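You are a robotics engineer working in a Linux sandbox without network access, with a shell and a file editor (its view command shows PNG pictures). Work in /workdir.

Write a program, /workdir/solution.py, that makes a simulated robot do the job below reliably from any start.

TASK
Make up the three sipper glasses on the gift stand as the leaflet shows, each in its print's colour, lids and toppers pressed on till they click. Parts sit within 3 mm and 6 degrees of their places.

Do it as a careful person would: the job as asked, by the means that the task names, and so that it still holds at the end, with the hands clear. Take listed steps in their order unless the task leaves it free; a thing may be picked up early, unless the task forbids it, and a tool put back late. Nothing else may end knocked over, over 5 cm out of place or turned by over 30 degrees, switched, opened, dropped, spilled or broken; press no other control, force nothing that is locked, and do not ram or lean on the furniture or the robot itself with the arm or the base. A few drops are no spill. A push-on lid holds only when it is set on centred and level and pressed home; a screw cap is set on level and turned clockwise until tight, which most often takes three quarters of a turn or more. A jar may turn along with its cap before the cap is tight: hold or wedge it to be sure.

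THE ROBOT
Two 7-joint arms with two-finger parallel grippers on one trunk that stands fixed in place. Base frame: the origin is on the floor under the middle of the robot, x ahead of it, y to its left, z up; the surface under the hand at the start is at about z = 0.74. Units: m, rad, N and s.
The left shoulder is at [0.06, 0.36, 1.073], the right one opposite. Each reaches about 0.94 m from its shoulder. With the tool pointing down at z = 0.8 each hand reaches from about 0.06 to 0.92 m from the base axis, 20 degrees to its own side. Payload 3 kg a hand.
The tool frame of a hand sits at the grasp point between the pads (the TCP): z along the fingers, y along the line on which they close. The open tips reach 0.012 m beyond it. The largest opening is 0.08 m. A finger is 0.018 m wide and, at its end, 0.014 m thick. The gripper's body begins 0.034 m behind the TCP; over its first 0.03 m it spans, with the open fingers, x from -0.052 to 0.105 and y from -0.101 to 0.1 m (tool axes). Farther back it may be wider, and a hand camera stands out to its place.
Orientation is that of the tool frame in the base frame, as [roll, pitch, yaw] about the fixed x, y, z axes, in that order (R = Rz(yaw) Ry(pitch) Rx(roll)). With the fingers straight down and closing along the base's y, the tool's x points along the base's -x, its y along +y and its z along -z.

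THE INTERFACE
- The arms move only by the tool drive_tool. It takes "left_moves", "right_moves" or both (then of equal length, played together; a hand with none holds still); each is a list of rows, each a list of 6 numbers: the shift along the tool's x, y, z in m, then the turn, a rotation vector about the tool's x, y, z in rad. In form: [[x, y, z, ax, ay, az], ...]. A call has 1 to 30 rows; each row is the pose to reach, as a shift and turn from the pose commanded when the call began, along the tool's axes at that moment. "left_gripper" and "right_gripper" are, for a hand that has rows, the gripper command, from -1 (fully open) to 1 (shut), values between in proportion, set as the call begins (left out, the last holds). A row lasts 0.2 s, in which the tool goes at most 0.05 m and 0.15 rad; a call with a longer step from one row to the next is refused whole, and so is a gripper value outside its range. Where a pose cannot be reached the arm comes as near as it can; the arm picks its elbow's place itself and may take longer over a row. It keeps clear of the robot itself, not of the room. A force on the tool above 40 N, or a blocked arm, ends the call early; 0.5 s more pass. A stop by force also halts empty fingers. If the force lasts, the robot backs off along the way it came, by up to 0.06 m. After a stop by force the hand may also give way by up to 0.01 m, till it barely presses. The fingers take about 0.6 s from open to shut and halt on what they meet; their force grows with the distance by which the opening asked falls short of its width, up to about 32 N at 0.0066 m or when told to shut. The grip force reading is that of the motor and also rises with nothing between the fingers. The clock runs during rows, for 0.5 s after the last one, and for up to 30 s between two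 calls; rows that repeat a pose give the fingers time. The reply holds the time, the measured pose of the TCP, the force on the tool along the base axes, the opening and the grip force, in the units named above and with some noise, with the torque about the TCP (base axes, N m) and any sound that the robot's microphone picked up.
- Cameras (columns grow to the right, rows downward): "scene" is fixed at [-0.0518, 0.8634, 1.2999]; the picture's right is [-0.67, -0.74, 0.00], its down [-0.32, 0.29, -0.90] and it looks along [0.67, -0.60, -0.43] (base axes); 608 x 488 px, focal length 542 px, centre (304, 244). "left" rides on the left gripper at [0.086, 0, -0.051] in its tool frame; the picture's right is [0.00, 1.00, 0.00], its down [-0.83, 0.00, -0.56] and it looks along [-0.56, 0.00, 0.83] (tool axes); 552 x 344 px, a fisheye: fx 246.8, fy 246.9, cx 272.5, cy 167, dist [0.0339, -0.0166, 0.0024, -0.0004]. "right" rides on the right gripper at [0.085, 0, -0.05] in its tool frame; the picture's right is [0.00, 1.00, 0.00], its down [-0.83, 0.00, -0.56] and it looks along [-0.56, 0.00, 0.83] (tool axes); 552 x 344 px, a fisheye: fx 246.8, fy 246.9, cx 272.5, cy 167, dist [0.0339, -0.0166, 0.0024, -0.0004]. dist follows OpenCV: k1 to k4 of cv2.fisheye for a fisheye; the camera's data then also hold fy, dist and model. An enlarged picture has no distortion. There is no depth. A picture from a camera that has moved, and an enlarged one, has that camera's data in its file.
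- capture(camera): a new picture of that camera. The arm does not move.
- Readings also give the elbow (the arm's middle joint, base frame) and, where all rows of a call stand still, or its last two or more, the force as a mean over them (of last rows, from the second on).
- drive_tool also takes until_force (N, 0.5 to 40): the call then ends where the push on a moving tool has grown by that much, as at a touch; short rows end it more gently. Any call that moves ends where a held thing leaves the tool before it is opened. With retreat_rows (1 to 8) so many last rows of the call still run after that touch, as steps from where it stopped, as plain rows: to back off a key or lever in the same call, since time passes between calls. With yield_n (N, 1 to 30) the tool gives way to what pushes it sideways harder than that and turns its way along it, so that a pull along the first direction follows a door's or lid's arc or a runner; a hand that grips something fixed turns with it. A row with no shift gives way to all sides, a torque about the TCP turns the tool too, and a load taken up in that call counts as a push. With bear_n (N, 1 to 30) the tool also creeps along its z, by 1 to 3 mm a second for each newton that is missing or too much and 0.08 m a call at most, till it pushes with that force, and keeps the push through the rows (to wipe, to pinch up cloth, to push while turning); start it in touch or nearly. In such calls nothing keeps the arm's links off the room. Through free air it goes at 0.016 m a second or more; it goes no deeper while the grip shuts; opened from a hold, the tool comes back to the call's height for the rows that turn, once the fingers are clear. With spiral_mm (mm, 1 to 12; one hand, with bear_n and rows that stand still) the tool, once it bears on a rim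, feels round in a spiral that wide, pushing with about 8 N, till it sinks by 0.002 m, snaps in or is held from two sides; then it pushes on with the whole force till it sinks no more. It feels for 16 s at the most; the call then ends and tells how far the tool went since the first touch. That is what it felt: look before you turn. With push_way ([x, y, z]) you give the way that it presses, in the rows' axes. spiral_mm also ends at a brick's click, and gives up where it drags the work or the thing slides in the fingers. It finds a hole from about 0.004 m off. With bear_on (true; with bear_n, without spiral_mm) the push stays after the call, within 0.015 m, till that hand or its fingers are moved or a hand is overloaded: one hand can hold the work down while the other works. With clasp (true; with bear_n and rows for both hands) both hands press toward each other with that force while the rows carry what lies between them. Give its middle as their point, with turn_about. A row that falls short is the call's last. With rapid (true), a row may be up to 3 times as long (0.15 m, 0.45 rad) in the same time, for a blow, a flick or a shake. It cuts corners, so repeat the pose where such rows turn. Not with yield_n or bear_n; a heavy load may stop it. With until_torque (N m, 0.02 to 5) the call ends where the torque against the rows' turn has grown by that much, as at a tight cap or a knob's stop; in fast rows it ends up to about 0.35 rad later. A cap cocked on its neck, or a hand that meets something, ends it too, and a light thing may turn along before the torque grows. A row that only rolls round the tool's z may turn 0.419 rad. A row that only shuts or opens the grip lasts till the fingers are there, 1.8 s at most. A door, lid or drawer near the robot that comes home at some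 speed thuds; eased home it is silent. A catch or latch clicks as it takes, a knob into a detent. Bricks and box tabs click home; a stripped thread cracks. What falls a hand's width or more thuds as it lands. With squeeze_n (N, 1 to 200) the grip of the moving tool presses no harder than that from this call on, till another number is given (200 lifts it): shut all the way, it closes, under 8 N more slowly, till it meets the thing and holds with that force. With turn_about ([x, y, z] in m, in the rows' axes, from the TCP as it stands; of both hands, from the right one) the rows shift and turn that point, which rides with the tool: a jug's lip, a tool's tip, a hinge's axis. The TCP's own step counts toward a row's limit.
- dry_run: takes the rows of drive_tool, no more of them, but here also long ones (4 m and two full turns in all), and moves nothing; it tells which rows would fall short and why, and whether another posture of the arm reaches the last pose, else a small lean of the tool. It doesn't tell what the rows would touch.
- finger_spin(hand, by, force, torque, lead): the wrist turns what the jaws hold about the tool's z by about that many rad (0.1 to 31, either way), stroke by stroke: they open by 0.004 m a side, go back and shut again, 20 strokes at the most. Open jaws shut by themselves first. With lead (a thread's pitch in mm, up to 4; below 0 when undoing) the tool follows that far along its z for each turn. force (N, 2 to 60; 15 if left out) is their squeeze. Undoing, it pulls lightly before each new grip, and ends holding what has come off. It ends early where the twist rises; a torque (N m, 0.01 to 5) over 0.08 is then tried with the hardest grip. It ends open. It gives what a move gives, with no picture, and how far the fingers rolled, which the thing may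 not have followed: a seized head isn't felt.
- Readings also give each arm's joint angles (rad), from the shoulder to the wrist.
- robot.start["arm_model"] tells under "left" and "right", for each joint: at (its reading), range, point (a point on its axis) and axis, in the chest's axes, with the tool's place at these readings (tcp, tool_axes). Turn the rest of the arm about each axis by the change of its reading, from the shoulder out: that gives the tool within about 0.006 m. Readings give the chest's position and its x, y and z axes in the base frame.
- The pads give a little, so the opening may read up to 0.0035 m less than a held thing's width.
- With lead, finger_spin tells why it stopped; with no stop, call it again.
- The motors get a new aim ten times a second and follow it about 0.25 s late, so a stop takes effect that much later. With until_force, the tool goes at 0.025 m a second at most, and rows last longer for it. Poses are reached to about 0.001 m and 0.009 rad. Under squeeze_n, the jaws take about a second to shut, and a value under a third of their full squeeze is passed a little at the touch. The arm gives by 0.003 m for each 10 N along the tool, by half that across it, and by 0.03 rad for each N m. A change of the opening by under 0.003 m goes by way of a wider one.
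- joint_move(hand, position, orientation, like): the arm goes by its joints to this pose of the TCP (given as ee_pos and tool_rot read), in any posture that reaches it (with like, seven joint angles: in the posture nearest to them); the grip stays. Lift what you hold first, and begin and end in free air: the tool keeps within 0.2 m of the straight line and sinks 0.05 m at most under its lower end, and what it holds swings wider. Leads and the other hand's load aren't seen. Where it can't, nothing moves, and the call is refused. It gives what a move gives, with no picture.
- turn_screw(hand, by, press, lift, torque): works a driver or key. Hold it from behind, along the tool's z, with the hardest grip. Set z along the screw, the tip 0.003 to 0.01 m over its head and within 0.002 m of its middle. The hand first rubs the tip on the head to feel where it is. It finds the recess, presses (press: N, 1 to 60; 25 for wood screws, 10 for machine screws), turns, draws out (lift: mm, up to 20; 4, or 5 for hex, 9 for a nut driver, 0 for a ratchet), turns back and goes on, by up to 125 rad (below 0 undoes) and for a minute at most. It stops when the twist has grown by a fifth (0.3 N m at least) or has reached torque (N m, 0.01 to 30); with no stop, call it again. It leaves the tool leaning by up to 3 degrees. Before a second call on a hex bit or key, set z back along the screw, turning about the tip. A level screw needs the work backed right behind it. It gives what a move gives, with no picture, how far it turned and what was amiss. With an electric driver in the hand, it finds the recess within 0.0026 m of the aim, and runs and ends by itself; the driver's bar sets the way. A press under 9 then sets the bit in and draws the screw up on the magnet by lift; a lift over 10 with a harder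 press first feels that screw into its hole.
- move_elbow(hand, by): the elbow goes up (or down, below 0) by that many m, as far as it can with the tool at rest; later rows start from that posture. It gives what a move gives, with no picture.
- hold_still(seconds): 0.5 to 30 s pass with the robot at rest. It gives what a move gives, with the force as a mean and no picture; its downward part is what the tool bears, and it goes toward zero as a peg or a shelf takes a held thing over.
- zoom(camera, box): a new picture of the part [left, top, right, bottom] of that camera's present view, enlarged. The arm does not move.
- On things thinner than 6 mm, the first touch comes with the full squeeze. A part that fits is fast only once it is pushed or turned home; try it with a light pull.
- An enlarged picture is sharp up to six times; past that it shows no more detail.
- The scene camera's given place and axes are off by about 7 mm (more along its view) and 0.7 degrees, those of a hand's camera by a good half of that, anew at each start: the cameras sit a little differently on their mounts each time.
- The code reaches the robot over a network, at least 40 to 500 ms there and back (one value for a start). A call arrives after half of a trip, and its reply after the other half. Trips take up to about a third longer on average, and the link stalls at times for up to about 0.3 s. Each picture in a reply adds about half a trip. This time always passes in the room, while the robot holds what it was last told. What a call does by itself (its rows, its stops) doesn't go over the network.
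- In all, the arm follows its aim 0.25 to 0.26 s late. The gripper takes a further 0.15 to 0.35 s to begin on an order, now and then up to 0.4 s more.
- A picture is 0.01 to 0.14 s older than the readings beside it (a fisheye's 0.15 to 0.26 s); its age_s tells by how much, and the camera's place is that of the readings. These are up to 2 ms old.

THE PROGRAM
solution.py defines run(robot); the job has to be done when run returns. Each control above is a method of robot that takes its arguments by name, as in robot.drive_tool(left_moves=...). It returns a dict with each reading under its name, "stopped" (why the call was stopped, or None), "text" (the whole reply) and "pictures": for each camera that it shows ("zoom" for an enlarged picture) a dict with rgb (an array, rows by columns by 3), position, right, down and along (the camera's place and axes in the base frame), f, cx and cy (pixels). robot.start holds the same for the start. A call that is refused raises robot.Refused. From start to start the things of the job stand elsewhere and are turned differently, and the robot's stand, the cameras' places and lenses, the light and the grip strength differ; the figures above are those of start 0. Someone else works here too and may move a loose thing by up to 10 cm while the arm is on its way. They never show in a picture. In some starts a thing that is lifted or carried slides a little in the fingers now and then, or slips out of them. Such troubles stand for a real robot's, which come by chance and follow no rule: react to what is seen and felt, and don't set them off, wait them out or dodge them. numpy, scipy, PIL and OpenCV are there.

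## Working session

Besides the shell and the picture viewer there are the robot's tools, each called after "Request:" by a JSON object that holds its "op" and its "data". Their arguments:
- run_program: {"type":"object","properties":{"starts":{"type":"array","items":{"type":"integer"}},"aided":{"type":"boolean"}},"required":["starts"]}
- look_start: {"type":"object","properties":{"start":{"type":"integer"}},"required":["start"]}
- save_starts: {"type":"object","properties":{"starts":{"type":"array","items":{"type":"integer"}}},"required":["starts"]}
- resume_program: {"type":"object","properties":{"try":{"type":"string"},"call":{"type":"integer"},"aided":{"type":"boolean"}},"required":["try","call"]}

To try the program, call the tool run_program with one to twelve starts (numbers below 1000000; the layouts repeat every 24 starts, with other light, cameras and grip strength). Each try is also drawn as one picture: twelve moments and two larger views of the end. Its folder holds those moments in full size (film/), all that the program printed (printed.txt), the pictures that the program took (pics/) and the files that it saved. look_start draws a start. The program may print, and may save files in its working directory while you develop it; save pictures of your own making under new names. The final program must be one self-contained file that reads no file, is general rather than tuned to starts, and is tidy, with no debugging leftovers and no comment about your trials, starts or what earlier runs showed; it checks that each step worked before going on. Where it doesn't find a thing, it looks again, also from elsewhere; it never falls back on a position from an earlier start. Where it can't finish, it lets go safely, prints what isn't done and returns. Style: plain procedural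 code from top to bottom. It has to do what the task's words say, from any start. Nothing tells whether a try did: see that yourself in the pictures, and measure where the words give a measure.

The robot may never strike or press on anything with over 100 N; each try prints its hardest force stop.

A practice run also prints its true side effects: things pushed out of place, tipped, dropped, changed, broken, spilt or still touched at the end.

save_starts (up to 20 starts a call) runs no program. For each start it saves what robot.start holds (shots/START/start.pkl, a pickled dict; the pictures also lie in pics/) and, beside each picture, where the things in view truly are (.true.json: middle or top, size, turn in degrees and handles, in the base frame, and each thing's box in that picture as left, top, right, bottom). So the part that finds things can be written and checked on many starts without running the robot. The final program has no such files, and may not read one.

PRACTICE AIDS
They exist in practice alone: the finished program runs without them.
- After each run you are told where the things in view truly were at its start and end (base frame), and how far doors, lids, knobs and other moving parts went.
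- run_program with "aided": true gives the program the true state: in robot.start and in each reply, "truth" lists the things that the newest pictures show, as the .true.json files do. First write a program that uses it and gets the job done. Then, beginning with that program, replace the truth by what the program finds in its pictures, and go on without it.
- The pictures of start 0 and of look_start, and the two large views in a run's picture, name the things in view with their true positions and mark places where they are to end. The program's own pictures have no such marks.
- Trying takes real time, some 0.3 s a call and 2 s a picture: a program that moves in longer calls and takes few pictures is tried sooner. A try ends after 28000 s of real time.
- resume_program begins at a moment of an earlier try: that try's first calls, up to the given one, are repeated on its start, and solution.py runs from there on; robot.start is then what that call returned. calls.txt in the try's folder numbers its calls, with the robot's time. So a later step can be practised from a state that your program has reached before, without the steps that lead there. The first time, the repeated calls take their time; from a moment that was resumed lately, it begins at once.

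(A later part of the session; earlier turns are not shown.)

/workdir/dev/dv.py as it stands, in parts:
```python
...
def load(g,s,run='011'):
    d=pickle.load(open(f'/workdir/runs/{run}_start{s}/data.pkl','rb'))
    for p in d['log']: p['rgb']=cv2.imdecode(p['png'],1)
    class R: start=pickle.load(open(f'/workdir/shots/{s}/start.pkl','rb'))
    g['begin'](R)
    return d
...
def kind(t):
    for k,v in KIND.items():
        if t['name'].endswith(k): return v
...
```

```bash
cd /workdir; cut -c1-190 runs/015_start4/log.txt
```

```text
  85   75 mount left False [0. 0. 0.] [0. 0. 0.]
 121  105 mount right True [ 0.1  0.9 -5.9] [-0.07  0.04 -0.21]
 178  144   examine left - glass sc53 tilt0.7 err[ 2.2  0.8 -4. ]/0 moved 2.5 d001
 178  144    marks [159.   1. 198.]
 178  144    marks [194.   8.  86.]
 186  150   examine left - glass sc48 tilt0.5 err[ 1.4  1.4 -5. ]/0 moved 4.1 d002
 186  150    marks [ 17. 359. 164.]
 186  150    marks [  1. 307. 146.]
 195  155   examine left - glass sc57 tilt0.4 err[ 1.4  1.1 -4.1]/0 moved 2.2 d003
 195  155    marks [  4.   0. 326.]
 195  155    marks [  4.   0. 274.]
 196  155 stock True [ 0.398  1.088 -0.506  0.678] missing [] s-:59 lpu:72 lpi:68 lye:68 bpu:52 bpi:50 bye:34 spu:43 hpu:0 spi:41 hpi:0 sye:39 hye:0 tpu:39 tpi:46 tye:53 gpu:53 gpi:48 gye:57
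 221  155      dry: right hand would fall short: row 7, 8 (row 7: joint 7 at its end (1 is at the shoulder); short by 0.008 m and 0.716 rad; another posture of the arm re
 225  155      dry: right hand would fall short: row 7, 8 (row 7: joint 7 at its end (1 is at the shoulder); short by 0.01 m and 0.698 rad; another posture of the arm rea
 227  155      dry: right hand would fall short: row 7, 8 (row 7: joint 7 at its end (1 is at the shoulder); short by 0.006 m and 0.454 rad; another posture of the arm re
 230  155      dry: right hand would fall short: row 7, 8, 9 (row 7: joint 7 at its end (1 is at the shoulder); short by 0.01 m and 0.611 rad; another posture of the arm 
 232  155      dry: right hand would fall short: row 7, 8 (row 7: joint 7 at its end (1 is at the shoulder); short by 0.008 m and 0.593 rad; another posture of the arm re
 234  155      dry: right hand would fall short: row 8, 9 (row 8: joint 7 at its end (1 is at the shoulder); short by 0.014 m and 0.908 rad; another posture of the arm re
 240  155      dry: right hand would fall short: row 7, 8, 9 (row 7: joint 7 at its end (1 is at the shoulder); short by 0.013 m and 0.873 rad; another posture of the arm
 247  155 PICK ('boot', 'purple') 
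 254  185   examine left pur boot sc67 tilt0.4 err[ 1.9  1.1 -4.1]/0 moved 2.6 d004
 263  194   picked left -18/0 > -19/0 ('stand', None) gap 0.0568 held [-0.7  0.  11.8]
 275  199   grip pur boot sc61 tilt0.2 err[ 2.9 -1.  -3.6]/0 shift [-1.1  1.5 -0.3] turn 0.0 d005
 275  199   support - stand sc66 tilt0.2 err[ 1.7 -2.  -4.1]/0 shift [-0.3  0.1 -3.9] d006
 340  235 stock True [ 0.398  1.088 -0.51   0.678] missing [] s-:57 lpu:68 lpi:66 lye:67 bpu:47 bpi:50 bye:43 spu:41 hpu:0 spi:41 hpi:0 sye:37 hye:0 tpu:36 tpi:40 tye:53 gpu:53 gpi:48 gye:57
 340  235 PICK ('boot', 'purple') 
 351  235      dry: left hand would fall short: row 3, 4, 5 (row 3: the arm would meet the other arm; short by 0.064 m and 0.209 rad; another posture of the arm reaches t
 353  235      dry: left hand would fall short: row 2, 3, 4 (row 2: the arm would meet the other arm; short by 0.022 m and 0.07 rad; another posture of the arm reaches th
 354  235      dry: left hand would fall short: row 3, 4, 5 (row 3: the arm would meet the other arm; short by 0.064 m and 0.209 rad; another posture of the arm reaches t
 354  235      dry: left hand would fall short: row 3, 4, 5 (row 3: the arm would meet the other arm; short by 0.063 m and 0.244 rad; another posture of the arm reaches t
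 356  235      dry: left hand would fall short: row 3, 4 (row 3: the arm would meet the other arm; short by 0.109 m and 0.279 rad; another posture of the arm reaches the 
 357  235      dry: left hand would fall short: row 3, 4 (row 3: the arm would meet the other arm; short by 0.103 m and 0.244 rad; another posture of the arm reaches the 
 358  235      dry: left hand would fall short: row 3, 4 (row 3: the arm would meet the other arm; short by 0.113 m and 0.227 rad; another posture of the arm reaches the 
 371  265   examine left pur boot sc41 tilt25.0 err[-0.2  2.6 -1.4]/25 moved 4.8 d007
 373  265      dry: right hand would fall short: row 3, 4, 5 (row 3: the arm would meet the other arm; short by 0.106 m and 0.367 rad; no clear posture reaches the last p
 375  265      dry: right hand would fall short: row 2, 3, 4 (row 2: the arm would meet the other arm; short by 0.055 m and 0.105 rad; no clear posture reaches the last p
 376  265      dry: right hand would fall short: row 3, 4, 5, 6 (row 3: the arm would meet the other arm; short by 0.024 m and 0.087 rad; no clear posture reaches the las
 376  265      dry: right hand would fall short: row 3, 4, 5 (row 3: the arm would meet the other arm; short by 0.106 m and 0.332 rad; no clear posture reaches the last p
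 378  265      dry: right hand would fall short: row 2, 3, 4 (row 2: the arm would meet the other arm; short by 0.12 m and 0.262 rad; no clear posture reaches the last po
 379  265      dry: right hand would fall short: row 2, 3, 4 (row 2: the arm would meet the other arm; short by 0.12 m and 0.227 rad; no clear posture reaches the last po
 395  283   picked left -76/25 > -16/0 ('stand', None) gap 0.0557 held [ 1.8  0.  11.4]
 401  287   grip pur boot sc56 tilt0.2 err[ 3.1 -1.9 -3.8]/0 shift [-5.3  1.4  1. ] turn 0.4 d008
 401  287   support - stand sc68 tilt0.2 err[ 1.5 -2.2 -4.1]/0 shift [-0.4 -0.4 -4. ] d009
 465  323 stock True [ 0.398  1.088 -0.51   0.678] missing [] s-:57 lpu:70 lpi:65 lye:66 bpu:45 bpi:47 bye:45 spu:42 hpu:0 spi:39 hpi:0 sye:35 hye:0 tpu:39 tpi:45 tye:53 gpu:53 gpi:48 gye:57
 465  323 PICK ('boot', 'purple') 
 481  323      dry: left hand would fall short: row 3, 4, 5 (row 3: the arm would meet the other arm; short by 0.064 m and 0.209 rad; another posture of the arm reaches t
 483  323      dry: left hand would fall short: row 2, 3, 4 (row 2: the arm would meet the other arm; short by 0.022 m and 0.07 rad; another posture of the arm reaches th
 484  323      dry: left hand would fall short: row 3, 4, 5 (row 3: the arm would meet the other arm; short by 0.064 m and 0.209 rad; another posture of the arm reaches t
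 485  323      dry: left hand would fall short: row 3, 4, 5 (row 3: the arm would meet the other arm; short by 0.063 m and 0.244 rad; another posture of the arm reaches t
 487  323      dry: left hand would fall short: row 3, 4 (row 3: the arm would meet the other arm; short by 0.113 m and 0.314 rad; another posture of the arm reaches the 
 487  323      dry: left hand would fall short: row 3, 4 (row 3: the arm would meet the other arm; short by 0.113 m and 0.262 rad; another posture of the arm reaches the 
 488  323      dry: left hand would fall short: row 3, 4 (row 3: the arm would meet the other arm; short by 0.112 m and 0.244 rad; another posture of the arm reaches the 
 489  323      dry: left hand would fall short: row 3, 4 (row 3: the arm would meet the other arm; short by 0.12 m and 0.209 rad; another posture of the arm reaches the l
 491  323      dry: left hand would fall short: row 3, 4 (row 3: the arm would meet the other arm; short by 0.091 m and 0.244 rad; no clear posture reaches the last pose 
 492  323      dry: left hand would fall short: row 3, 4 (row 3: the arm would meet the other arm; short by 0.09 m and 0.209 rad; no clear posture reaches the last pose f
 493  323      dry: left hand would fall short: row 3, 4 (row 3: the arm would meet the other arm; short by 0.092 m and 0.192 rad; another posture of the arm reaches the 
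 493  323      dry: left hand would fall short: row 3, 4 (row 3: the arm would meet the other arm; short by 0.102 m and 0.175 rad; another posture of the arm reaches the 
 508  357   examine left pur boot sc32 tilt23.7 err[ 1.1 -2.6 -4.9]/25 moved 6.1 d010
 511  357      dry: right hand would fall short: row 3, 4, 5 (row 3: the arm would meet the other arm; short by 0.055 m and 0.175 rad; no clear posture reaches the last p
 512  357      dry: right hand would fall short: row 3, 4, 5 (row 3: the arm would meet the other arm; short by 0.057 m and 0.209 rad; no clear posture reaches the last p
 513  357      dry: right hand would fall short: row 2, 3, 4 (row 2: the arm would meet the other arm; short by 0.055 m and 0.105 rad; no clear posture reaches the last p
 513  357      dry: right hand would fall short: row 2, 3, 4 (row 2: the arm would meet the other arm; short by 0.066 m and 0.105 rad; no clear posture reaches the last p
 515  357      dry: right hand would fall short: row 2, 3, 4 (row 2: the arm would meet the other arm; short by 0.021 m and 0.052 rad; no clear posture reaches the last p
 517  357      dry: right hand would fall short: row 2, 3, 4 (row 2: the arm would meet the other arm; short by 0.087 m and 0.192 rad; no clear posture reaches the last p
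 530  373   picked left -79/23 > -18/0 ('stand', None) gap 0.0548 held [-0.9  0.  11.5]
 539  377   grip pur boot sc56 tilt1.9 err[ 3.6 -1.4 -4.2]/2 shift [1.5 1.5 0.1] turn 1.7 d011
 539  377   support - stand sc66 tilt0.1 err[ 1.6 -2.  -4.2]/0 shift [ 0.2  0.2 -1.8] d012
 544  379   grip pur boot sc53 tilt0.2 err[ 3.4 -0.1 -3.2]/1 shift [ 0.2 -0.7  0.3] turn 0.1 d013
 544  379   support - stand sc57 tilt0.4 err[ 1.6 -1.9 -4.2]/0 shift [ 0.   0.1 -0. ] d014
 552  385   PUSH True [-0.7  0.   1.9]  [0.0, 0.3, -0.1]
 558  389   sits True pur boot sc74 tilt0.5 err[ 2.7 -0.9 -3.5]/0 off [-0.4 -0.6  1.1]
 558  389 PICK ('boot', 'pink') 
 567  395   examine left pin boot sc62 tilt0.3 err[ 3.  -0.5 -4.1]/0 moved 0.1 d015
 575  405   picked left -16/0 > -9/0 ('stand', None) gap 0.0565 held [ 0.9  0.  10.4]
 581  407   grip pin boot sc61 tilt0.3 err[ 3.7 -0.5 -3.4]/0 shift [-0.3  1.7 -0.5] turn 0.2 d016
 581  407   support - stand sc65 tilt0.5 err[ 2.9 -0.9 -3.5]/0 shift [1.3 0.9 0.8] d017
 585  409   grip pin boot sc56 tilt0.1 err[ 3.5  0.3 -4. ]/1 shift [ 0.2 -0.4  0.1] turn 0.1 d018
 585  409   support - stand sc53 tilt0.5 err[ 2.9 -0.9 -3.5]/0 shift [-0.  0. -0.] d019
 593  415   PUSH True [ 0.2 -0.1  2.3]  [0.2, 0.0, 0.1]
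 599  419   sits True pin boot sc71 tilt0.4 err[ 2.6  0.3 -3.8]/0 off [-0.3 -0.9  0.1]
 599  419 PICK ('boot', 'yellow') 
 610  427   examine left yel boot sc62 tilt14.6 err[ 1.6 -2.7 -5.5]/15 moved 1.8 d020
 622  438   picked left -87/14 > -20/0 ('stand', None) gap 0.0565 held [-0.3  0.  12.2]
 629  442   grip yel boot sc59 tilt0.7 err[ 2.9 -0.4 -4.2]/1 shift [ 0.5  1.2 -0.8] turn 0.5 d021
 629  442   support - stand sc60 tilt0.6 err[ 3.  -0.4 -2.8]/0 shift [ 0.  -0.5  0.7] d022
 634  444   grip yel boot sc55 tilt0.1 err[ 3.7 -0.6 -4. ]/0 shift [ 0.2 -0.2  0.1] turn 0.1 d023
 635  444   support - stand sc56 tilt0.7 err[ 3.  -0.3 -2.7]/0 shift [0.  0.1 0.2] d024
 643  450   PUSH True [ 1.  -0.3  0.9]  [-0.7, 0.5, 0.1]
 650  454   sits True yel boot sc69 tilt0.5 err[ 2.8 -1.1 -3.9]/0 off [ 0.7 -0.5  0. ]
 669  454      dry: right hand would fall short: row 7, 8, 9, 10 (row 7: the arm would meet the other arm; short by 0.04 m and 3.072 rad; another posture of the arm reach
 671  454      dry: right hand would fall short: row 7, 8, 9, 10 (row 7: the arm would meet the other arm; short by 0.037 m and 2.758 rad; another posture of the arm reac
 678  454      dry: right hand would fall short: row 7, 8, 9 (row 7: the arm would meet the other arm; short by 0.083 m and 5.62 rad; another posture of the arm reaches t
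 682  454      dry: right hand would fall short: row 7, 8, 9, 10 (row 7: the arm would meet the other arm; short by 0.037 m and 2.758 rad; another posture of the arm reac
 683  454      dry: right hand would fall short: row 5, 6, 7, 8 (row 5: the arm would meet the other arm; short by 0.017 m and 0.07 rad; another posture of the arm reache
 688  454      dry: right hand would fall short: row 6, 7, 8, 9 (row 6: the arm would meet the other arm; short by 0.028 m and 0.157 rad; another posture of the arm reach
 690  454      dry: right hand would fall short: row 4, 5 (row 4: the arm would meet the other arm; short by 0.053 m and 0.087 rad; another posture of the arm reaches the
 690  454      dry: right hand would fall short: row 4, 5 (row 4: the arm would meet the other arm; short by 0.098 m and 0.227 rad; another posture of the arm reaches the
 698  454      dry: right hand would fall short: row 7, 8, 9 (row 7: the arm would meet the other arm; short by 0.085 m and 5.725 rad; another posture of the arm reaches 
 699  454      dry: right hand would fall short: row 5, 6, 7 (row 5: the arm would meet the other arm; short by 0.103 m and 0.454 rad; another posture of the arm reaches 
 702  454      dry: right hand would fall short: row 7, 8, 9, 10 (row 7: the arm would meet the other arm; short by 0.037 m and 2.758 rad; no clear posture reaches the la
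 708  454      dry: right hand would fall short: row 5, 6, 7, 8 (row 5: the arm would meet the other arm; short by 0.011 m and 0.052 rad; another posture of the arm reach
 711  454      dry: right hand would fall short: row 4, 5 (row 4: the arm would meet the other arm; short by 0.092 m and 0.122 rad; another posture of the arm reaches the
 712  454      dry: right hand would fall short: row 4, 5 (row 4: the arm would meet the other arm; short by 0.122 m and 0.262 rad; no clear posture reaches the last pose
 719  454      dry: right hand would fall short: row 6, 7, 8, 9 (row 6: the arm would meet the other arm; short by 0.041 m and 0.227 rad; another posture of the arm reach
 721  454      dry: right hand would fall short: row 5, 6, 7 (row 5: the arm would meet the other arm; short by 0.105 m and 0.471 rad; another posture of the arm reaches 
 724  454      dry: right hand would fall short: row 6, 7, 8, 9 (row 6: the arm would meet the other arm; short by 0.041 m and 2.723 rad; no clear posture reaches the las
 725  454      dry: right hand would fall short: row 3, 4, 5 (row 3: the arm would meet the other arm; short by 0.069 m and 0.035 rad; no clear posture reaches the last p
 728  454      dry: right hand would fall short: row 3, 4, 5 (row 3: the arm would meet the other arm; short by 0.024 m and 0.07 rad; another posture of the arm reaches t
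 736  454      dry: right hand would fall short: row 5, 6, 7, 8 (row 5: the arm would meet the other arm; short by 0.026 m and 0.157 rad; another posture of the arm reach
 741  454 PICK ('glass', 'purple') 
 752  480   examine left pur glass sc63 tilt0.5 err[ 2.8 -0.2 -4.6]/0 moved 1.3 d025
 764  493   picked left -19/0 > -15/0 ('boot', 'purple') gap 0.049 held [-0.3  0.  28.7]
 774  497   grip pur glass sc68 tilt0.1 err[ 3.7 -1.1 -3.7]/1 shift [-0.5  1.4 -0.4] turn 0.3 d026
 774  497   support pur boot sc69 tilt0.5 err[ 2.3 -1.6 -4.1]/0 shift [-0.4 -0.8 -0.7] d027
 780  499   grip pur glass sc69 tilt0.1 err[ 3.1 -0.9 -4.4]/1 shift [-0.  -0.1 -0.4] turn 0.1 d028
 780  499   support pur boot sc64 tilt1.0 err[ 2.2 -1.6 -3.8]/0 shift [-0.1  0.   0.3] d029
 795  507   PUSH True [0.2 0.5 0.3]  [-0.3, -0.3, 0.4]
 801  511   sits True pur glass sc91 tilt0.5 err[ 2.5 -1.7 -4.1]/0 off [-0.8  0.9  0.2]
 801  511 PICK ('glass', 'pink') 
 812  518   examine left pin glass sc50 tilt0.5 err[ 0.1  1.7 -4.6]/0 moved 1.3 d030
 824  530   picked left 30/0 > -27/0 ('boot', 'pink') gap 0.0495 held [ 0.7  0.  30. ]
 836  535   grip pin glass sc69 tilt0.3 err[ 3.2 -1.7 -4. ]/0 shift [-1.3  1.2 -0.8] turn 0.4 d031
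< truncated lines 123-228 >
... the arm would meet the other arm; short by 0.025 m and 0.209 rad; no clear posture reaches the last po
1270  720      dry: left hand would fall short: row 1, 2, 3 (row 1: the arm would meet the other arm; short by 0.047 m and 0.035 rad; no clear posture reaches the last po
1271  720      dry: left hand would fall short: row 1, 2, 3 (row 1: the arm would meet the other arm; short by 0.116 m and 0.052 rad; no clear posture reaches the last po
1272  720      dry: left hand would fall short: row 1, 2, 3 (row 1: the arm would meet the other arm; short by 0.066 m and 0.192 rad; no clear posture reaches the last po
1273  720      dry: left hand would fall short: row 2, 3, 4, 5 (row 2: the arm would meet the other arm; short by 0.076 m and 0.436 rad; no clear posture reaches the last
1274  720      dry: left hand would fall short: row 1, 2, 3 (row 1: the arm would meet the other arm; short by 0.13 m and 0.419 rad; no clear posture reaches the last pos
1275  720      dry: left hand would fall short: row 1, 2, 3 (row 1: the arm would meet the other arm; short by 0.06 m and 0.175 rad; another posture of the arm reaches th
1275  720      dry: left hand would fall short: row 1, 2, 3 (row 1: the arm would meet the other arm; short by 0.114 m and 0.07 rad; no clear posture reaches the last pos
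1276  720      dry: left hand would fall short: row 1, 2, 3, 4 (row 1: the arm would meet the other arm; short by 0.072 m and 0.244 rad; another posture of the arm reache
1280  720      dry: right hand would fall short: row 6, 7 (row 6: joint 7 at its end (1 is at the shoulder); short by 0.008 m and 0.611 rad; another posture of the arm re
1281  720 PICK ('straw', 'purple') 
1290  743   examine right pur straw sc46 tilt179.8 err[ 0.  -1.9 -1.6]/0 moved 1.0 d057
1291  743   pick failed [0.064, 0.0399]
1346  782 stock True [ 0.398  1.088 -0.51   0.678] missing [] s-:56 lpu:77 lpi:80 lye:83 bpu:64 bpi:56 bye:48 hpu:0 hpi:0 hye:0 gpu:76 gpi:80 gye:86 spu:49 spi:49 sye:47 tpu:39 tpi:48 tye:54
1346  782 PICK ('straw', 'purple') 
1361  799   examine right pur straw sc56 tilt179.9 err[-0.1 -1.1 -1.8]/0 moved 1.2 d058
1362  799   pick failed [0.0, 0.0402]
1417  837 stock True [ 0.398  1.088 -0.51   0.678] missing [] s-:56 lpu:77 lpi:80 lye:83 bpu:64 bpi:56 bye:48 hpu:0 hpi:0 hye:0 gpu:76 gpi:80 gye:86 spu:54 spi:48 sye:45 tpu:40 tpi:46 tye:54
1417  837 PICK ('straw', 'purple') 
1431  855   examine right pur straw sc45 tilt179.9 err[ 0.1 -0.6 -2.7]/0 moved 3.0 d059
1431  855   pick failed [0.0, 0.0401]
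1493  893 stock True [ 0.398  1.088 -0.51   0.678] missing [] s-:56 lpu:77 lpi:80 lye:83 bpu:64 bpi:56 bye:48 hpu:0 hpi:0 hye:0 gpu:76 gpi:80 gye:86 spu:48 spi:49 sye:44 tpu:37 tpi:46 tye:54
1493  893 PICK ('straw', 'purple') 
1511  911   examine right pur straw sc45 tilt179.9 err[ 0.2 -1.5 -1.8]/0 moved 0.9 d060
1512  911   pick failed [0.0, 0.04]
1571  948 stock True [ 0.398  1.088 -0.51   0.678] missing [] s-:56 lpu:77 lpi:80 lye:83 bpu:64 bpi:56 bye:48 hpu:0 hpi:0 hye:0 gpu:76 gpi:80 gye:86 spu:48 spi:48 sye:44 tpu:39 tpi:46 tye:53
1571  948 PICK ('straw', 'purple') 
1586  968   examine right pur straw sc55 tilt0.1 err[-0.4 -2.  -0.4]/0 moved 1.1 d061
1597  978   picked right -17/0 > -10/0 ('lid', 'purple') gap 0.0071 held [ 0.5  0.  55. ]
1602  981   grip pur straw sc19 tilt0.7 err[ 0.9 -1.4 -1.2]/0 shift [-0.7 -1.   0.6] turn 0.5 d062
1603  981   support pur lid sc82 tilt0.8 err[-0.5 -1.2 -1.7]/0 shift [-2.7  0.6  2.7] d063
1608  984   grip pur straw sc16 tilt0.2 err[-0.2 -1.1 -0.7]/0 shift [0.7 0.1 0.1] turn 0.2 d064
1608  984   support pur lid sc69 tilt0.4 err[-0.4 -1.3 -1.4]/0 shift [ 0.  -0.1  0.3] d065
1625  994   PUSH True [ 0.7 -1.  -1. ]  [0.1, -0.2, 1.1]
1631  998   sits True pur straw sc55 tilt0.4 err[-0.3 -2.2 -0.9]/0 off [ 0.2 -0.8 -0.7]
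1631  998 PICK ('straw', 'pink') 
1645 1011   examine left pin straw sc46 tilt0.5 err[ 2.  -3.  -3.2]/0 moved 4.1 d066
1647 1011      dry: right hand would fall short: row 1, 2, 3 (row 1: the arm would meet the other arm; short by 0.015 m and 0.035 rad; no clear posture reaches the last p
1647 1011      dry: right hand would fall short: row 1, 2, 3 (row 1: the arm would meet the other arm; short by 0.012 m and 0.035 rad; no clear posture reaches the last p
1648 1011      dry: right hand would fall short: row 1, 2, 3 (row 1: the arm would meet the other arm; short by 0.016 m and 0.035 rad; no clear posture reaches the last p
1649 1011      dry: right hand would fall short: row 2, 3 (row 2: the arm would meet the other arm; short by 0.124 m and 0.471 rad; no clear posture reaches the last pose
1649 1011      dry: right hand would fall short: row 1, 2, 3 (row 1: the arm would meet the other arm; short by 0.004 m and 0.017 rad; no clear posture reaches the last p
1650 1011      dry: right hand would fall short: row 2, 3 (row 2: the arm would meet the other arm; short by 0.136 m and 0.419 rad; no clear posture reaches the last pose
1651 1011      dry: right hand would fall short: row 1, 2, 3 (row 1: the arm would meet the other arm; short by 0.007 m and 0.017 rad; no clear posture reaches the last p
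1651 1011      dry: right hand would fall short: row 2, 3 (row 2: the arm would meet the other arm; short by 0.091 m and 0.349 rad; no clear posture reaches the last pose
1661 1024   picked left -11/0 > -13/0 ('lid', 'pink') gap 0.0073 held [-1.6  0.  54.9]
1669 1028   grip pin straw sc33 tilt0.4 err[ 3.  -0.7 -3.6]/0 shift [ 0.6  0.8 -0.2] turn 0.4 d067
1669 1028   support pin lid sc74 tilt0.9 err[ 2.8 -1.4 -3.5]/0 shift [ 2.8  0.1 -2. ] d068
1673 1030   grip pin straw sc26 tilt0.1 err[ 3.  -0.5 -3.4]/0 shift [0.2 0.2 0.2] turn 0.2 d069
1674 1030   support pin lid sc59 tilt1.0 err[ 2.7 -1.2 -3.4]/0 shift [-0.1  0.2  0.1] d070
1689 1041   PUSH True [ 0.6  1.1 -1.4]  [-0.6, 0.5, 1.1]
1697 1045   sits True pin straw sc61 tilt0.8 err[ 2.3 -0.5 -2.7]/0 off [-0.5  0.5 -0.5]
1697 1045 PICK ('straw', 'yellow') 
1706 1052   examine left yel straw sc47 tilt179.5 err[ 1.8 -2.7 -3.4]/0 moved 3.3 d071
1707 1052   pick failed [0.0401, 0.0187]
1759 1086 stock True [ 0.398  1.088 -0.51   0.678] missing [] s-:56 lpu:69 lpi:59 lye:83 bpu:64 bpi:56 bye:48 hpu:0 hpi:0 hye:0 gpu:76 gpi:80 gye:86 spu:55 spi:61 sye:44 tpu:37 tpi:43 tye:53
1759 1086 PICK ('straw', 'yellow') 
1779 1107   examine left yel straw sc55 tilt0.4 err[ 2.  -3.4 -4.2]/0 moved 4.5 d072
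1789 1117   picked left -15/0 > -19/0 ('lid', 'yellow') gap 0.007 held [-0.7  0.  56. ]
1799 1122   grip yel straw sc27 tilt1.0 err[ 3.6 -1.4 -4.7]/1 shift [ 0.5  0.9 -0. ] turn 1.0 d073
1799 1122   support yel lid sc70 tilt0.5 err[ 1.7 -1.4 -4.3]/0 shift [ 2.3  0.4 -2.7] d074
1803 1124   grip yel straw sc24 tilt0.3 err[ 3.1 -0.8 -3.6]/0 shift [ 0.3 -0.1 -0.5] turn 0.2 d075
1803 1124   support yel lid sc52 tilt0.8 err[ 1.8 -1.4 -4. ]/0 shift [ 0.1 -0.   0.3] d076
1819 1135   PUSH True [ 0.   0.1 -1.1]  [0.6, 0.0, 1.0]
1827 1139   sits True yel straw sc62 tilt0.6 err[ 2.8 -1.1 -3. ]/0 off [-0.   0.2 -0.2]
1830 1139 PICK ('topper', 'purple') 
1836 1139      dry: right hand would fall short: row 7, 8 (row 7: joint 7 at its end (1 is at the shoulder); short by 0.01 m and 0.716 rad; another posture of the arm rea
1837 1139      dry: right hand would fall short: row 7, 8 (row 7: joint 7 at its end (1 is at the shoulder); short by 0.006 m and 0.471 rad; another posture of the arm re
1841 1139      dry: right hand would fall short: row 7, 8, 9 (row 7: joint 7 at its end (1 is at the shoulder); short by 0.009 m and 0.646 rad; another posture of the arm
1842 1139      dry: right hand would fall short: row 7, 8, 9 (row 7: joint 7 at its end (1 is at the shoulder); short by 0.008 m and 0.611 rad; another posture of the arm
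1847 1139      dry: right hand would fall short: row 7, 8, 9 (row 7: joint 7 at its end (1 is at the shoulder); short by 0.012 m and 0.803 rad; another posture of the arm
1854 1139      dry: right hand would fall short: row 7, 8, 9 (row 7: the arm would meet the other arm; short by 0.049 m and 3.281 rad; another posture of the arm reaches 
1856 1139      dry: right hand would fall short: row 6, 7, 8, 9 (row 6: joint 7 at its end (1 is at the shoulder); short by 0.013 m and 0.873 rad; another posture of the 
1857 1139      dry: right hand would fall short: row 3, 4, 5 (row 3: the arm would meet the other arm; short by 0.009 m and 0.0 rad; no clear posture reaches the last pos
1861 1139      dry: right hand would fall short: row 7 (row 7: the arm would meet the other arm; short by 0.089 m and 5.219 rad; another posture of the arm reaches the la
1866 1139      dry: right hand would fall short: row 6, 7, 8 (row 6: the arm would meet the other arm; short by 0.036 m and 2.042 rad; another posture of the arm reaches 
1867 1139      dry: right hand would fall short: row 3, 4, 5 (row 3: the arm would meet the other arm; short by 0.015 m and 0.035 rad; another posture of the arm reaches 
1881 1157   examine left pur topper sc35 tilt1.9 err[ 1.8  3.6 -2.7]/0 moved 8.5 d077
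1896 1173   picked left 5/-1 > 9/0 ('straw', 'purple') gap 0.0258 held [1.2 0.  7.9]
1904 1177   grip pur topper sc49 tilt2.5 err[ 2.7  0.6 -4. ]/2 shift [-1.2  1.   0.7] turn 2.5 d078
1904 1177   support pur straw sc59 tilt0.5 err[ 2.6 -0.7 -3.6]/0 shift [ 2.9  1.5 -2.7] d079
1909 1179   grip pur topper sc49 tilt0.4 err[ 2.4  0.5 -3.8]/1 shift [ 0.3  0.2 -0.1] turn 0.3 d080
1909 1179   support pur straw sc46 tilt0.6 err[ 2.1  0.1 -3.2]/0 shift [-0.5  0.8  0.4] d081
1919 1183      drive: stopped in row 11 (left hand): the force on the tool changed by as much as was asked; the commanded pose now lies on the row's line, as far along as the tool go snap
1919 1186   PUSH True [-0.   0.5  0.3] snap [0.6, 0.3, 0.2]
1926 1190   sits True pur topper sc56 tilt0.6 err[ 2.6  0.  -3.1]/0 off [-1.2  1.1  0.7]
1926 1190 PICK ('topper', 'pink') 
1937 1196   examine left pin topper sc55 tilt1.1 err[ 2.4  0.8 -4.1]/0 moved 2.7 d082
1951 1209   pick failed [0.0369, 0.0]
2001 1242 stock True [ 0.398  1.088 -0.506  0.682] missing [] s-:56 lpu:69 lpi:59 lye:52 bpu:64 bpi:56 bye:48 hpu:0 hpi:0 hye:0 gpu:76 gpi:80 gye:86 spu:46 spi:61 sye:62 tpu:56 tpi:42 tye:54
2001 1242 PICK ('topper', 'pink') 
2020 1258   examine left pin topper sc56 tilt0.7 err[ 2.7  0.8 -4.4]/0 moved 2.7 d083
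2033 1271   pick failed [0.037, 0.0]
2083 1304 stock True [ 0.398  1.088 -0.51   0.678] missing [] s-:56 lpu:69 lpi:59 lye:52 bpu:64 bpi:56 bye:48 hpu:0 hpi:0 hye:0 gpu:76 gpi:80 gye:86 spu:46 spi:61 sye:62 tpu:56 tpi:45 tye:53
2083 1304 PICK ('topper', 'pink') 
2101 1320   examine left pin topper sc52 tilt0.6 err[ 2.2  0.6 -3.9]/0 moved 2.2 d084
2114 1332   picked left 31/0 > 3/0 ('straw', 'pink') gap 0.0258 held [-0.4  0.   8.5]
2120 1336   grip pin topper sc49 tilt0.6 err[ 2.2  0.9 -3.6]/1 shift [-0.3  1.3 -0.3] turn 0.7 d085
2120 1336   support pin straw sc56 tilt0.7 err[ 2.8 -0.  -3.1]/0 shift [ 0.5  0.5 -0.4] d086
2124 1338   grip pin topper sc52 tilt0.1 err[ 2.7  0.5 -3.2]/1 shift [ 0.2 -0.1 -0. ] turn 0.1 d087
2125 1338   support pin straw sc50 tilt0.5 err[ 2.3  0.3 -3.8]/0 shift [-0.4  0.4 -0.7] d088
2134 1342      drive: stopped in row 11 (left hand): the force on the tool changed by as much as was asked; the commanded pose now lies on the row's line, as far along as the tool go snap
2134 1345   PUSH True [ 0.3 -0.4  0.8] snap [0.1, -0.6, 0.9]
2141 1349   sits True pin topper sc59 tilt0.4 err[ 2.1 -0.3 -3.5]/0 off [-0.8  0.4  0.9]
2141 1349 PICK ('topper', 'yellow') 
2147 1354      move failed left [ 0.4482 -0.2609  0.8691] [ 0.4544 -0.2472  0.9507] gap 0.0397
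2154 1357   examine left None  d089
2154 1357   pick failed [0.0397, 0.0]
2204 1394 stock True [ 0.398  1.088 -0.51   0.678] missing [] s-:56 lpu:69 lpi:59 lye:52 bpu:64 bpi:56 bye:48 hpu:0 hpi:0 hye:0 gpu:76 gpi:80 gye:86 spu:46 spi:50 sye:62 tpu:56 tpi:59 tye:54
2204 1394 PICK ('topper', 'yellow') 
2217 1406      move failed left [ 0.4479 -0.2608  0.869 ] [ 0.4409 -0.2047  1.0816] gap 0.0401
2224 1409   examine left None  d090
2224 1409   pick failed [0.0401, 0.0]
2276 1445 stock True [ 0.398  1.088 -0.51   0.678] missing [] s-:56 lpu:69 lpi:59 lye:52 bpu:64 bpi:56 bye:48 hpu:0 hpi:0 hye:0 gpu:76 gpi:80 gye:86 spu:46 spi:50 sye:62 tpu:56 tpi:59 tye:54
2276 1445 PICK ('topper', 'yellow') 
2288 1456      move failed left [ 0.4485 -0.2606  0.8699] [ 0.4416 -0.2089  1.0808] gap 0.0399
2296 1459   examine left None  d091
2296 1459   pick failed [0.0399, 0.0]
2350 1495 stock True [ 0.398  1.088 -0.51   0.678] missing [] s-:56 lpu:69 lpi:59 lye:52 bpu:64 bpi:56 bye:48 hpu:0 hpi:0 hye:0 gpu:76 gpi:80 gye:86 spu:46 spi:50 sye:62 tpu:56 tpi:59 tye:52
2350 1495 PICK ('topper', 'yellow') 
2371 1509   examine left yel topper sc47 tilt1.1 err[ 0.5 -3.3 -4.2]/0 moved 2.8 d092
2373 1509      dry: right hand would fall short: row 1, 2, 3 (row 1: the arm would meet the other arm; short by 0.088 m and 0.279 rad; no clear posture reaches the last p
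2374 1509      dry: right hand would fall short: row 1, 2, 3 (row 1: the arm would meet the other arm; short by 0.108 m and 0.017 rad; no clear posture reaches the last p
2376 1509      dry: right hand would fall short: row 3, 4, 5, 6, 7 (row 3: the arm would meet the other arm; short by 0.048 m and 0.471 rad; no clear posture reaches the 
2377 1509      dry: right hand would fall short: row 1, 2, 3 (row 1: the arm would meet the other arm; short by 0.108 m and 0.07 rad; no clear posture reaches the last po
2378 1509      dry: right hand would fall short: row 1, 2, 3 (row 1: the arm would meet the other arm; short by 0.083 m and 0.279 rad; no clear posture reaches the last p
2379 1509      dry: right hand would fall short: row 3, 4, 5, 6, 7 (row 3: the arm would meet the other arm; short by 0.047 m and 0.471 rad; no clear posture reaches the 
2380 1509      dry: right hand would fall short: row 1, 2, 3, 4 (row 1: the arm would meet the other arm; short by 0.025 m and 0.087 rad; no clear posture reaches the las
2381 1509      dry: right hand would fall short: row 1, 2, 3 (row 1: the arm would meet the other arm; short by 0.107 m and 0.122 rad; no clear posture reaches the last p
2395 1526   picked left 51/-10 > -4/-10 ('straw', 'yellow') gap 0.0256 held [1.7 0.  9.3]
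2405 1531   grip yel topper sc38 tilt1.8 err[ 3.   0.7 -3.6]/2 shift [-3.1  1.1 -1.3] turn 1.9 d093
2405 1531   support yel straw sc58 tilt0.8 err[ 3.3 -0.2 -3.4]/0 shift [ 0.6  0.9 -0.4] d094
2410 1533   grip yel topper sc42 tilt0.5 err[ 3.4  1.1 -3.3]/1 shift [0.7 0.2 0. ] turn 0.4 d095
2411 1533   support yel straw sc44 tilt0.4 err[ 3.1  0.2 -2.7]/0 shift [-0.2  0.4  0.8] d096
2421 1537      drive: stopped in row 12 (left hand): the force on the tool changed by as much as was asked; the commanded pose now lies on the row's line, as far along as the tool go snap
2421 1540   PUSH True [-0.3 -0.6 -0.2] snap [0.0, 0.5, 0.5]
2429 1544   sits True yel topper sc60 tilt1.0 err[ 2.4  0.4 -2.4]/1 off [-0.1  0.1  0.9]
2432 1548 END 15
```

```bash
cd /workdir; cat dev/mont.py; cat dev/dv.py; cd runs/015_start2; ../../py -c "
import cv2,numpy as np
a=[cv2.imread(f) for f in ['d051_grip.jpg','d053_grip.jpg','d062_grip.jpg','d068_grip.jpg']]
b=cv2.imread('d066_examine.jpg')
im=np.vstack([np.hstack(a[:3]),np.hstack([a[3],b])])
cv2.imwrite('/tmp/a.png',im)"
```

```text
import sys, numpy as np
from PIL import Image
def mont(ims,cols,out,scale=1):
    ims=[np.array(Image.open(i).convert('RGB')) if isinstance(i,str) else i for i in ims]
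    h=max(i.shape[0] for i in ims); w=max(i.shape[1] for i in ims)
    rows=-(-len(ims)//cols)
    M=np.zeros((rows*h,cols*w,3),np.uint8)
    for k,i in enumerate(ims): M[k//cols*h:k//cols*h+i.shape[0],k%cols*w:k%cols*w+i.shape[1]]=i
    im=Image.fromarray(M)
    if scale!=1: im=im.resize((int(im.width*scale),int(im.height*scale)),Image.LANCZOS)
    im.save(out)
if __name__=='__main__':
    mont(sys.argv[4:],int(sys.argv[2]),sys.argv[1],float(sys.argv[3]))
import sys,pickle,glob,time,importlib,os
import numpy as np,cv2
sys.path.insert(0,'/workdir/dev')
from mont import mont
np.set_printoptions(precision=4,suppress=True,linewidth=160)
def lib(*parts):
    g={}
    src='\n\n'.join(open(f'/workdir/dev/{p}.py').read().strip('\n')+'\n' for p in parts)
    fn=f'/tmp/_lib{os.getpid()%2}.py'
    open(fn,'w').write(src)
    exec(compile(src,fn,'exec'),g); return g
def load(g,s,run='011'):
    d=pickle.load(open(f'/workdir/runs/{run}_start{s}/data.pkl','rb'))
    for p in d['log']: p['rgb']=cv2.imdecode(p['png'],1)
    class R: start=pickle.load(open(f'/workdir/shots/{s}/start.pkl','rb'))
    g['begin'](R)
    return d
KIND={'glass boot':'boot','sipper lid':'lid','straw topper':'topper','straw':'straw','sipper glass':'glass','gift stand':'stand'}
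def kind(t):
    for k,v in KIND.items():
        if t['name'].endswith(k): return v
def colour(t):
    c=t['name'].split()[0]
    return c if c in('purple','pink','yellow') else None
def draw(g,pic,items,gain=1.3,others=(),size=6):
    im=np.clip(pic['rgb']*gain,0,255).astype(np.uint8).copy()
    for part in items:
        for u in g['outline'](pic,part,others)[1]: cv2.circle(im,(int(u[0]*8),int(u[1]*8)),size,(0,255,0),-1,cv2.LINE_AA,3)
    return im
def label(im,s,y=20):
    cv2.putText(im,s,(5,y),0,0.7,(255,0,0),2); return im
STARTS=[0,1,2,5,7,8,9,10]
```

View /tmp/a.png

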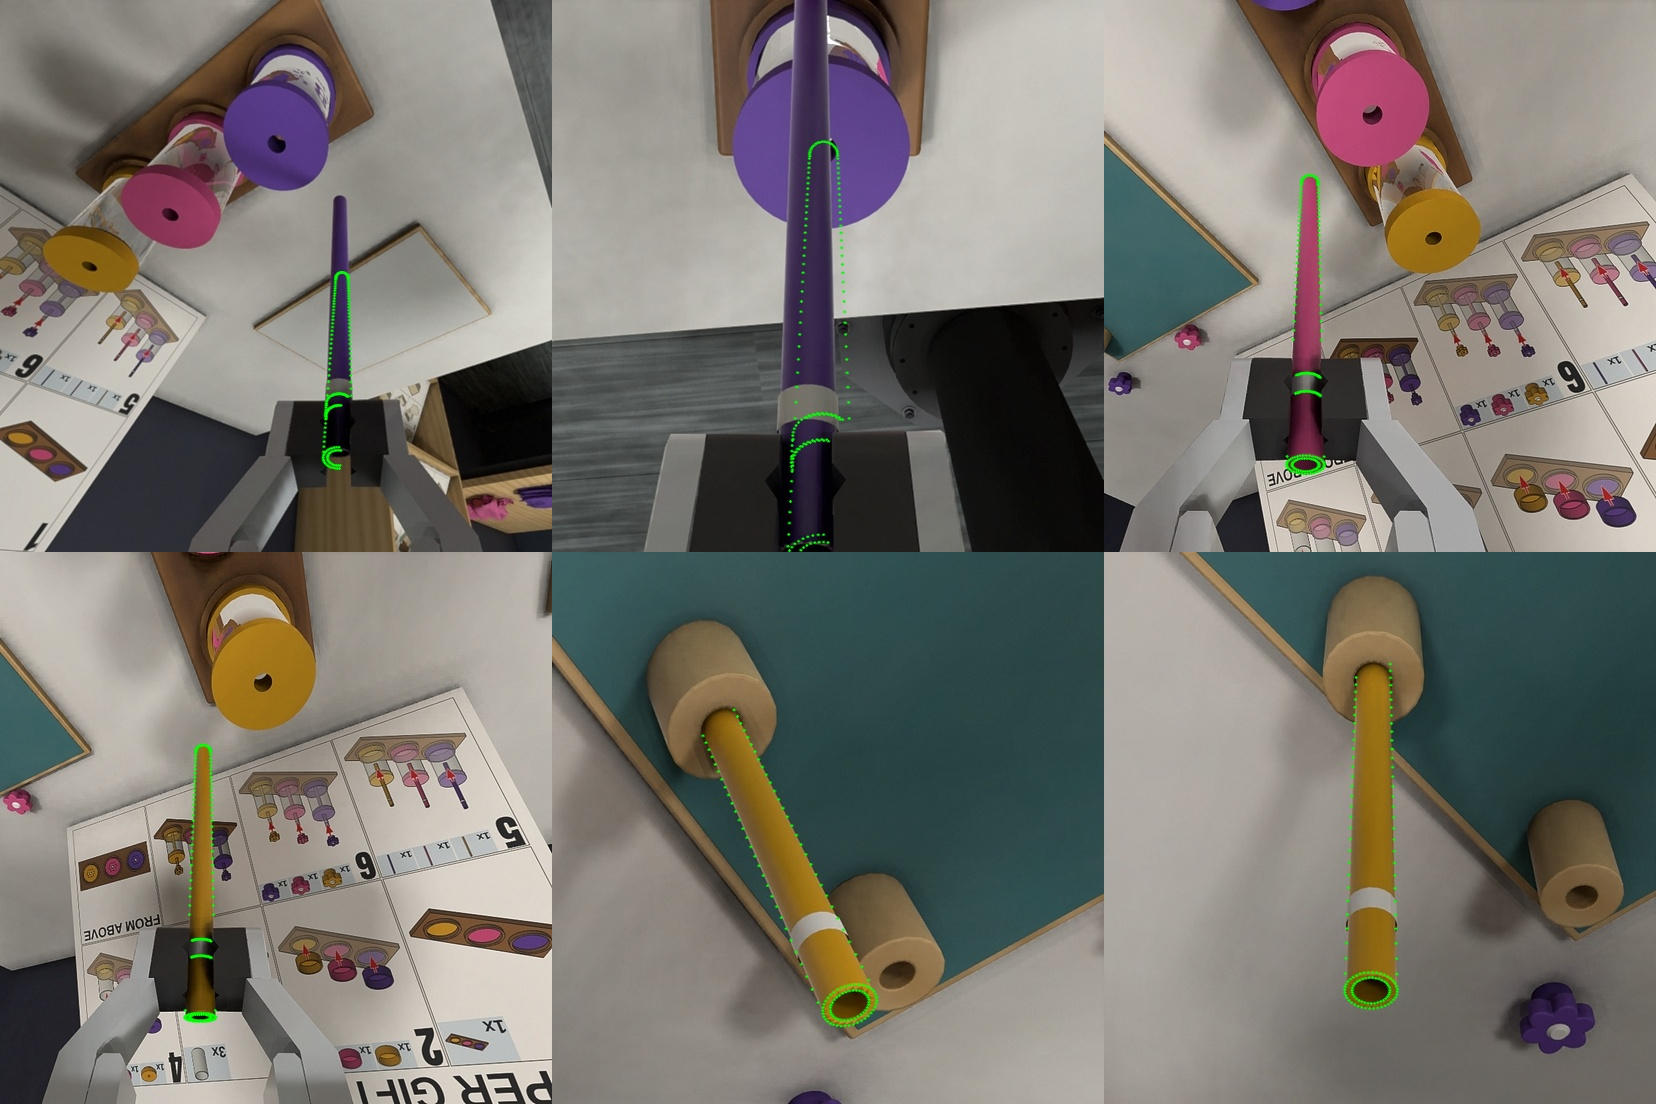

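```bash
cd /workdir; ls shots; ./py -c "
from dv import *
import json
for s in range(12):
    d={}
    for f in glob.glob(f'shots/{s}/pics/*.true.json'):
        for t in json.load(open(f)): d[t['name']+str(np.round(t.get('centre',t.get('top',[0,0]))[:2],2))]=t
    st=[t for t in d.values() if kind(t)=='stand']
    print(s,[ (np.round(t['centre'][:2],2).tolist(),t.get('turn')) for t in st],' '.join('%s%.2f,%.2f'%(kind(t)[0],*t['centre'][:2]) for t in d.values() if kind(t) in('lid','boot')), [t['tilt'] for t in d.values() if kind(t)=='straw'], set(t['name'] for t in d.values() if not kind(t)))
"; wc -l runs/015_start2/calls.txt; cat runs/015_start2/printed.txt | head
```

```text
0
1
10
11
2
24
25
26
27
3
4
5
6
7
8
9
658 runs/015_start2/calls.txt
done 15 real 1487 pics 145Traceback (most recent call last):
  File "<string>", line 7, in <module>
    for t in json.load(open(f)): d[t['name']+str(np.round(t.get('centre',t.get('top',[0,0]))[:2],2))]=t
                                   ~^^^^^^^^
TypeError: string indices must be integers, not 'str'
```

```bash
cd /workdir; ls shots/3/pics; head -c 700 shots/3/pics/*scene*.true.json; ./py -c "
from dv import *
import json
for s in range(12):
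    d={}
    for f in glob.glob(f'shots/{s}/pics/*.true.json'):
        j=json.load(open(f)); j=[v for v in j.values() if isinstance(v,list) and v and isinstance(v[0],dict)][0] if isinstance(j,dict) else j
        for t in j: d[t['name']+str(np.round(t.get('centre',t.get('top',[0,0]))[:2],2))]=t
    st=[t for t in d.values() if kind(t)=='stand']
    print(s,[ (np.round(t['centre'][:2],2).tolist(),t.get('yaw')) for t in st],' '.join('%s%.2f,%.2f'%(kind(t)[0],*t['centre'][:2]) for t in d.values() if kind(t) in('lid','boot')), [t.get('tilt') for t in d.values() if kind(t)=='straw'])
print(set(t['name'] for t in d.values() if not kind(t)))
"
```

```text
000_left.json
000_left.png
000_left.true.json
000_right.json
000_right.png
000_right.true.json
000_scene.json
000_scene.png
000_scene.true.json
{"time_s": 0.0, "things": [{"name": "gift stand", "centre": [0.785, 0.153, 0.749], "size": [0.25, 0.092, 0.019], "yaw": 104.0, "tilt": 0, "foot_top_z": [0.74, 0.759], "box": [252, 269, 306, 327]}, {"name": "purple glass boot", "centre": [0.584, 0.44, 0.755], "size": [0.057, 0.057, 0.022], "yaw": 174.0, "tilt": 10, "foot_top_z": [0.739, 0.772], "box": [349, 359, 387, 391]}, {"name": "sipper glass", "centre": [0.745, 0.471, 0.792], "size": [0.05, 0.05, 0.086], "yaw": -30.0, "tilt": 0, "foot_top_z": [0.749, 0.835], "box": [246, 325, 279, 389]}, {"name": "purple straw", "centre": [0.836, -0.225, 0.815], "size": [0.008, 0.008, 0.132], "yaw": 0.0, "tilt": 0, "foot_top_z": [0.749, 0.881], "box": [20 [([0.61, 0.18], -92.0)] b0.51,0.53 b0.88,0.57 b0.46,0.35 l0.44,0.02 l0.51,0.11 l0.69,-0.26 [0, 0, 0]
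1 [([0.7, 0.21], -94.0)] b0.71,0.39 b0.65,0.51 b0.57,0.11 l0.66,-0.02 l0.58,-0.26 l0.75,-0.26 [0, 0, 0]
2 [([0.72, 0.19], -5.0)] b0.80,0.61 b0.82,0.33 b0.83,0.45 l0.73,-0.35 l0.53,0.20 l0.77,0.02 [0, 0, 0]
3 [([0.78, 0.15], 104.0)] b0.58,0.44 b0.84,0.43 b0.63,0.31 l0.62,0.08 l0.66,-0.08 l0.80,-0.36 [0, 0, 0]
4 [([0.61, 0.17], 104.0)] b0.76,0.61 b0.75,0.22 b0.63,0.35 l0.59,-0.07 l0.58,-0.28 l0.78,-0.30 [0, 0, 0]
5 [([0.4, 0.21], 83.0)] b0.56,0.62 b0.51,0.12 b0.57,0.30 l0.62,0.03 l0.63,0.12 l0.47,-0.33 [0, 0, 0]
6 [([0.62, 0.18], 93.0)] b0.60,0.37 b0.47,0.52 b0.48,0.42 l0.72,0.18 l0.46,0.03 l0.47,0.12 [0, 0, 0]
7 [([0.82, 0.18], -98.0)] b0.90,0.54 b0.57,0.25 b0.60,0.35 l0.55,-0.03 l0.67,0.01 l0.59,0.08 [0, 0, 0]
8 [([0.72, 0.16], -63.0)] b0.94,0.41 b0.77,0.56 b0.75,0.39 l0.71,-0.13 l0.53,-0.05 l0.63,-0.26 [0, 0, 0]
9 [([0.62, 0.08], -90.0)] b0.74,0.47 b0.74,0.20 b0.49,0.06 l0.52,0.17 l0.73,0.10 l0.66,-0.13 [0, 0, 0]
10 [([0.6, 0.18], 117.0)] b0.55,0.38 b0.85,0.41 b0.76,0.23 l0.80,0.10 l0.78,-0.27 l0.59,-0.09 [0, 0, 0]
11 [([0.51, 0.2], 104.0)] b0.38,0.15 b0.62,0.40 b0.38,0.07 l0.39,0.25 l0.44,-0.29 l0.65,0.14 [0, 0, 0]
set()
```

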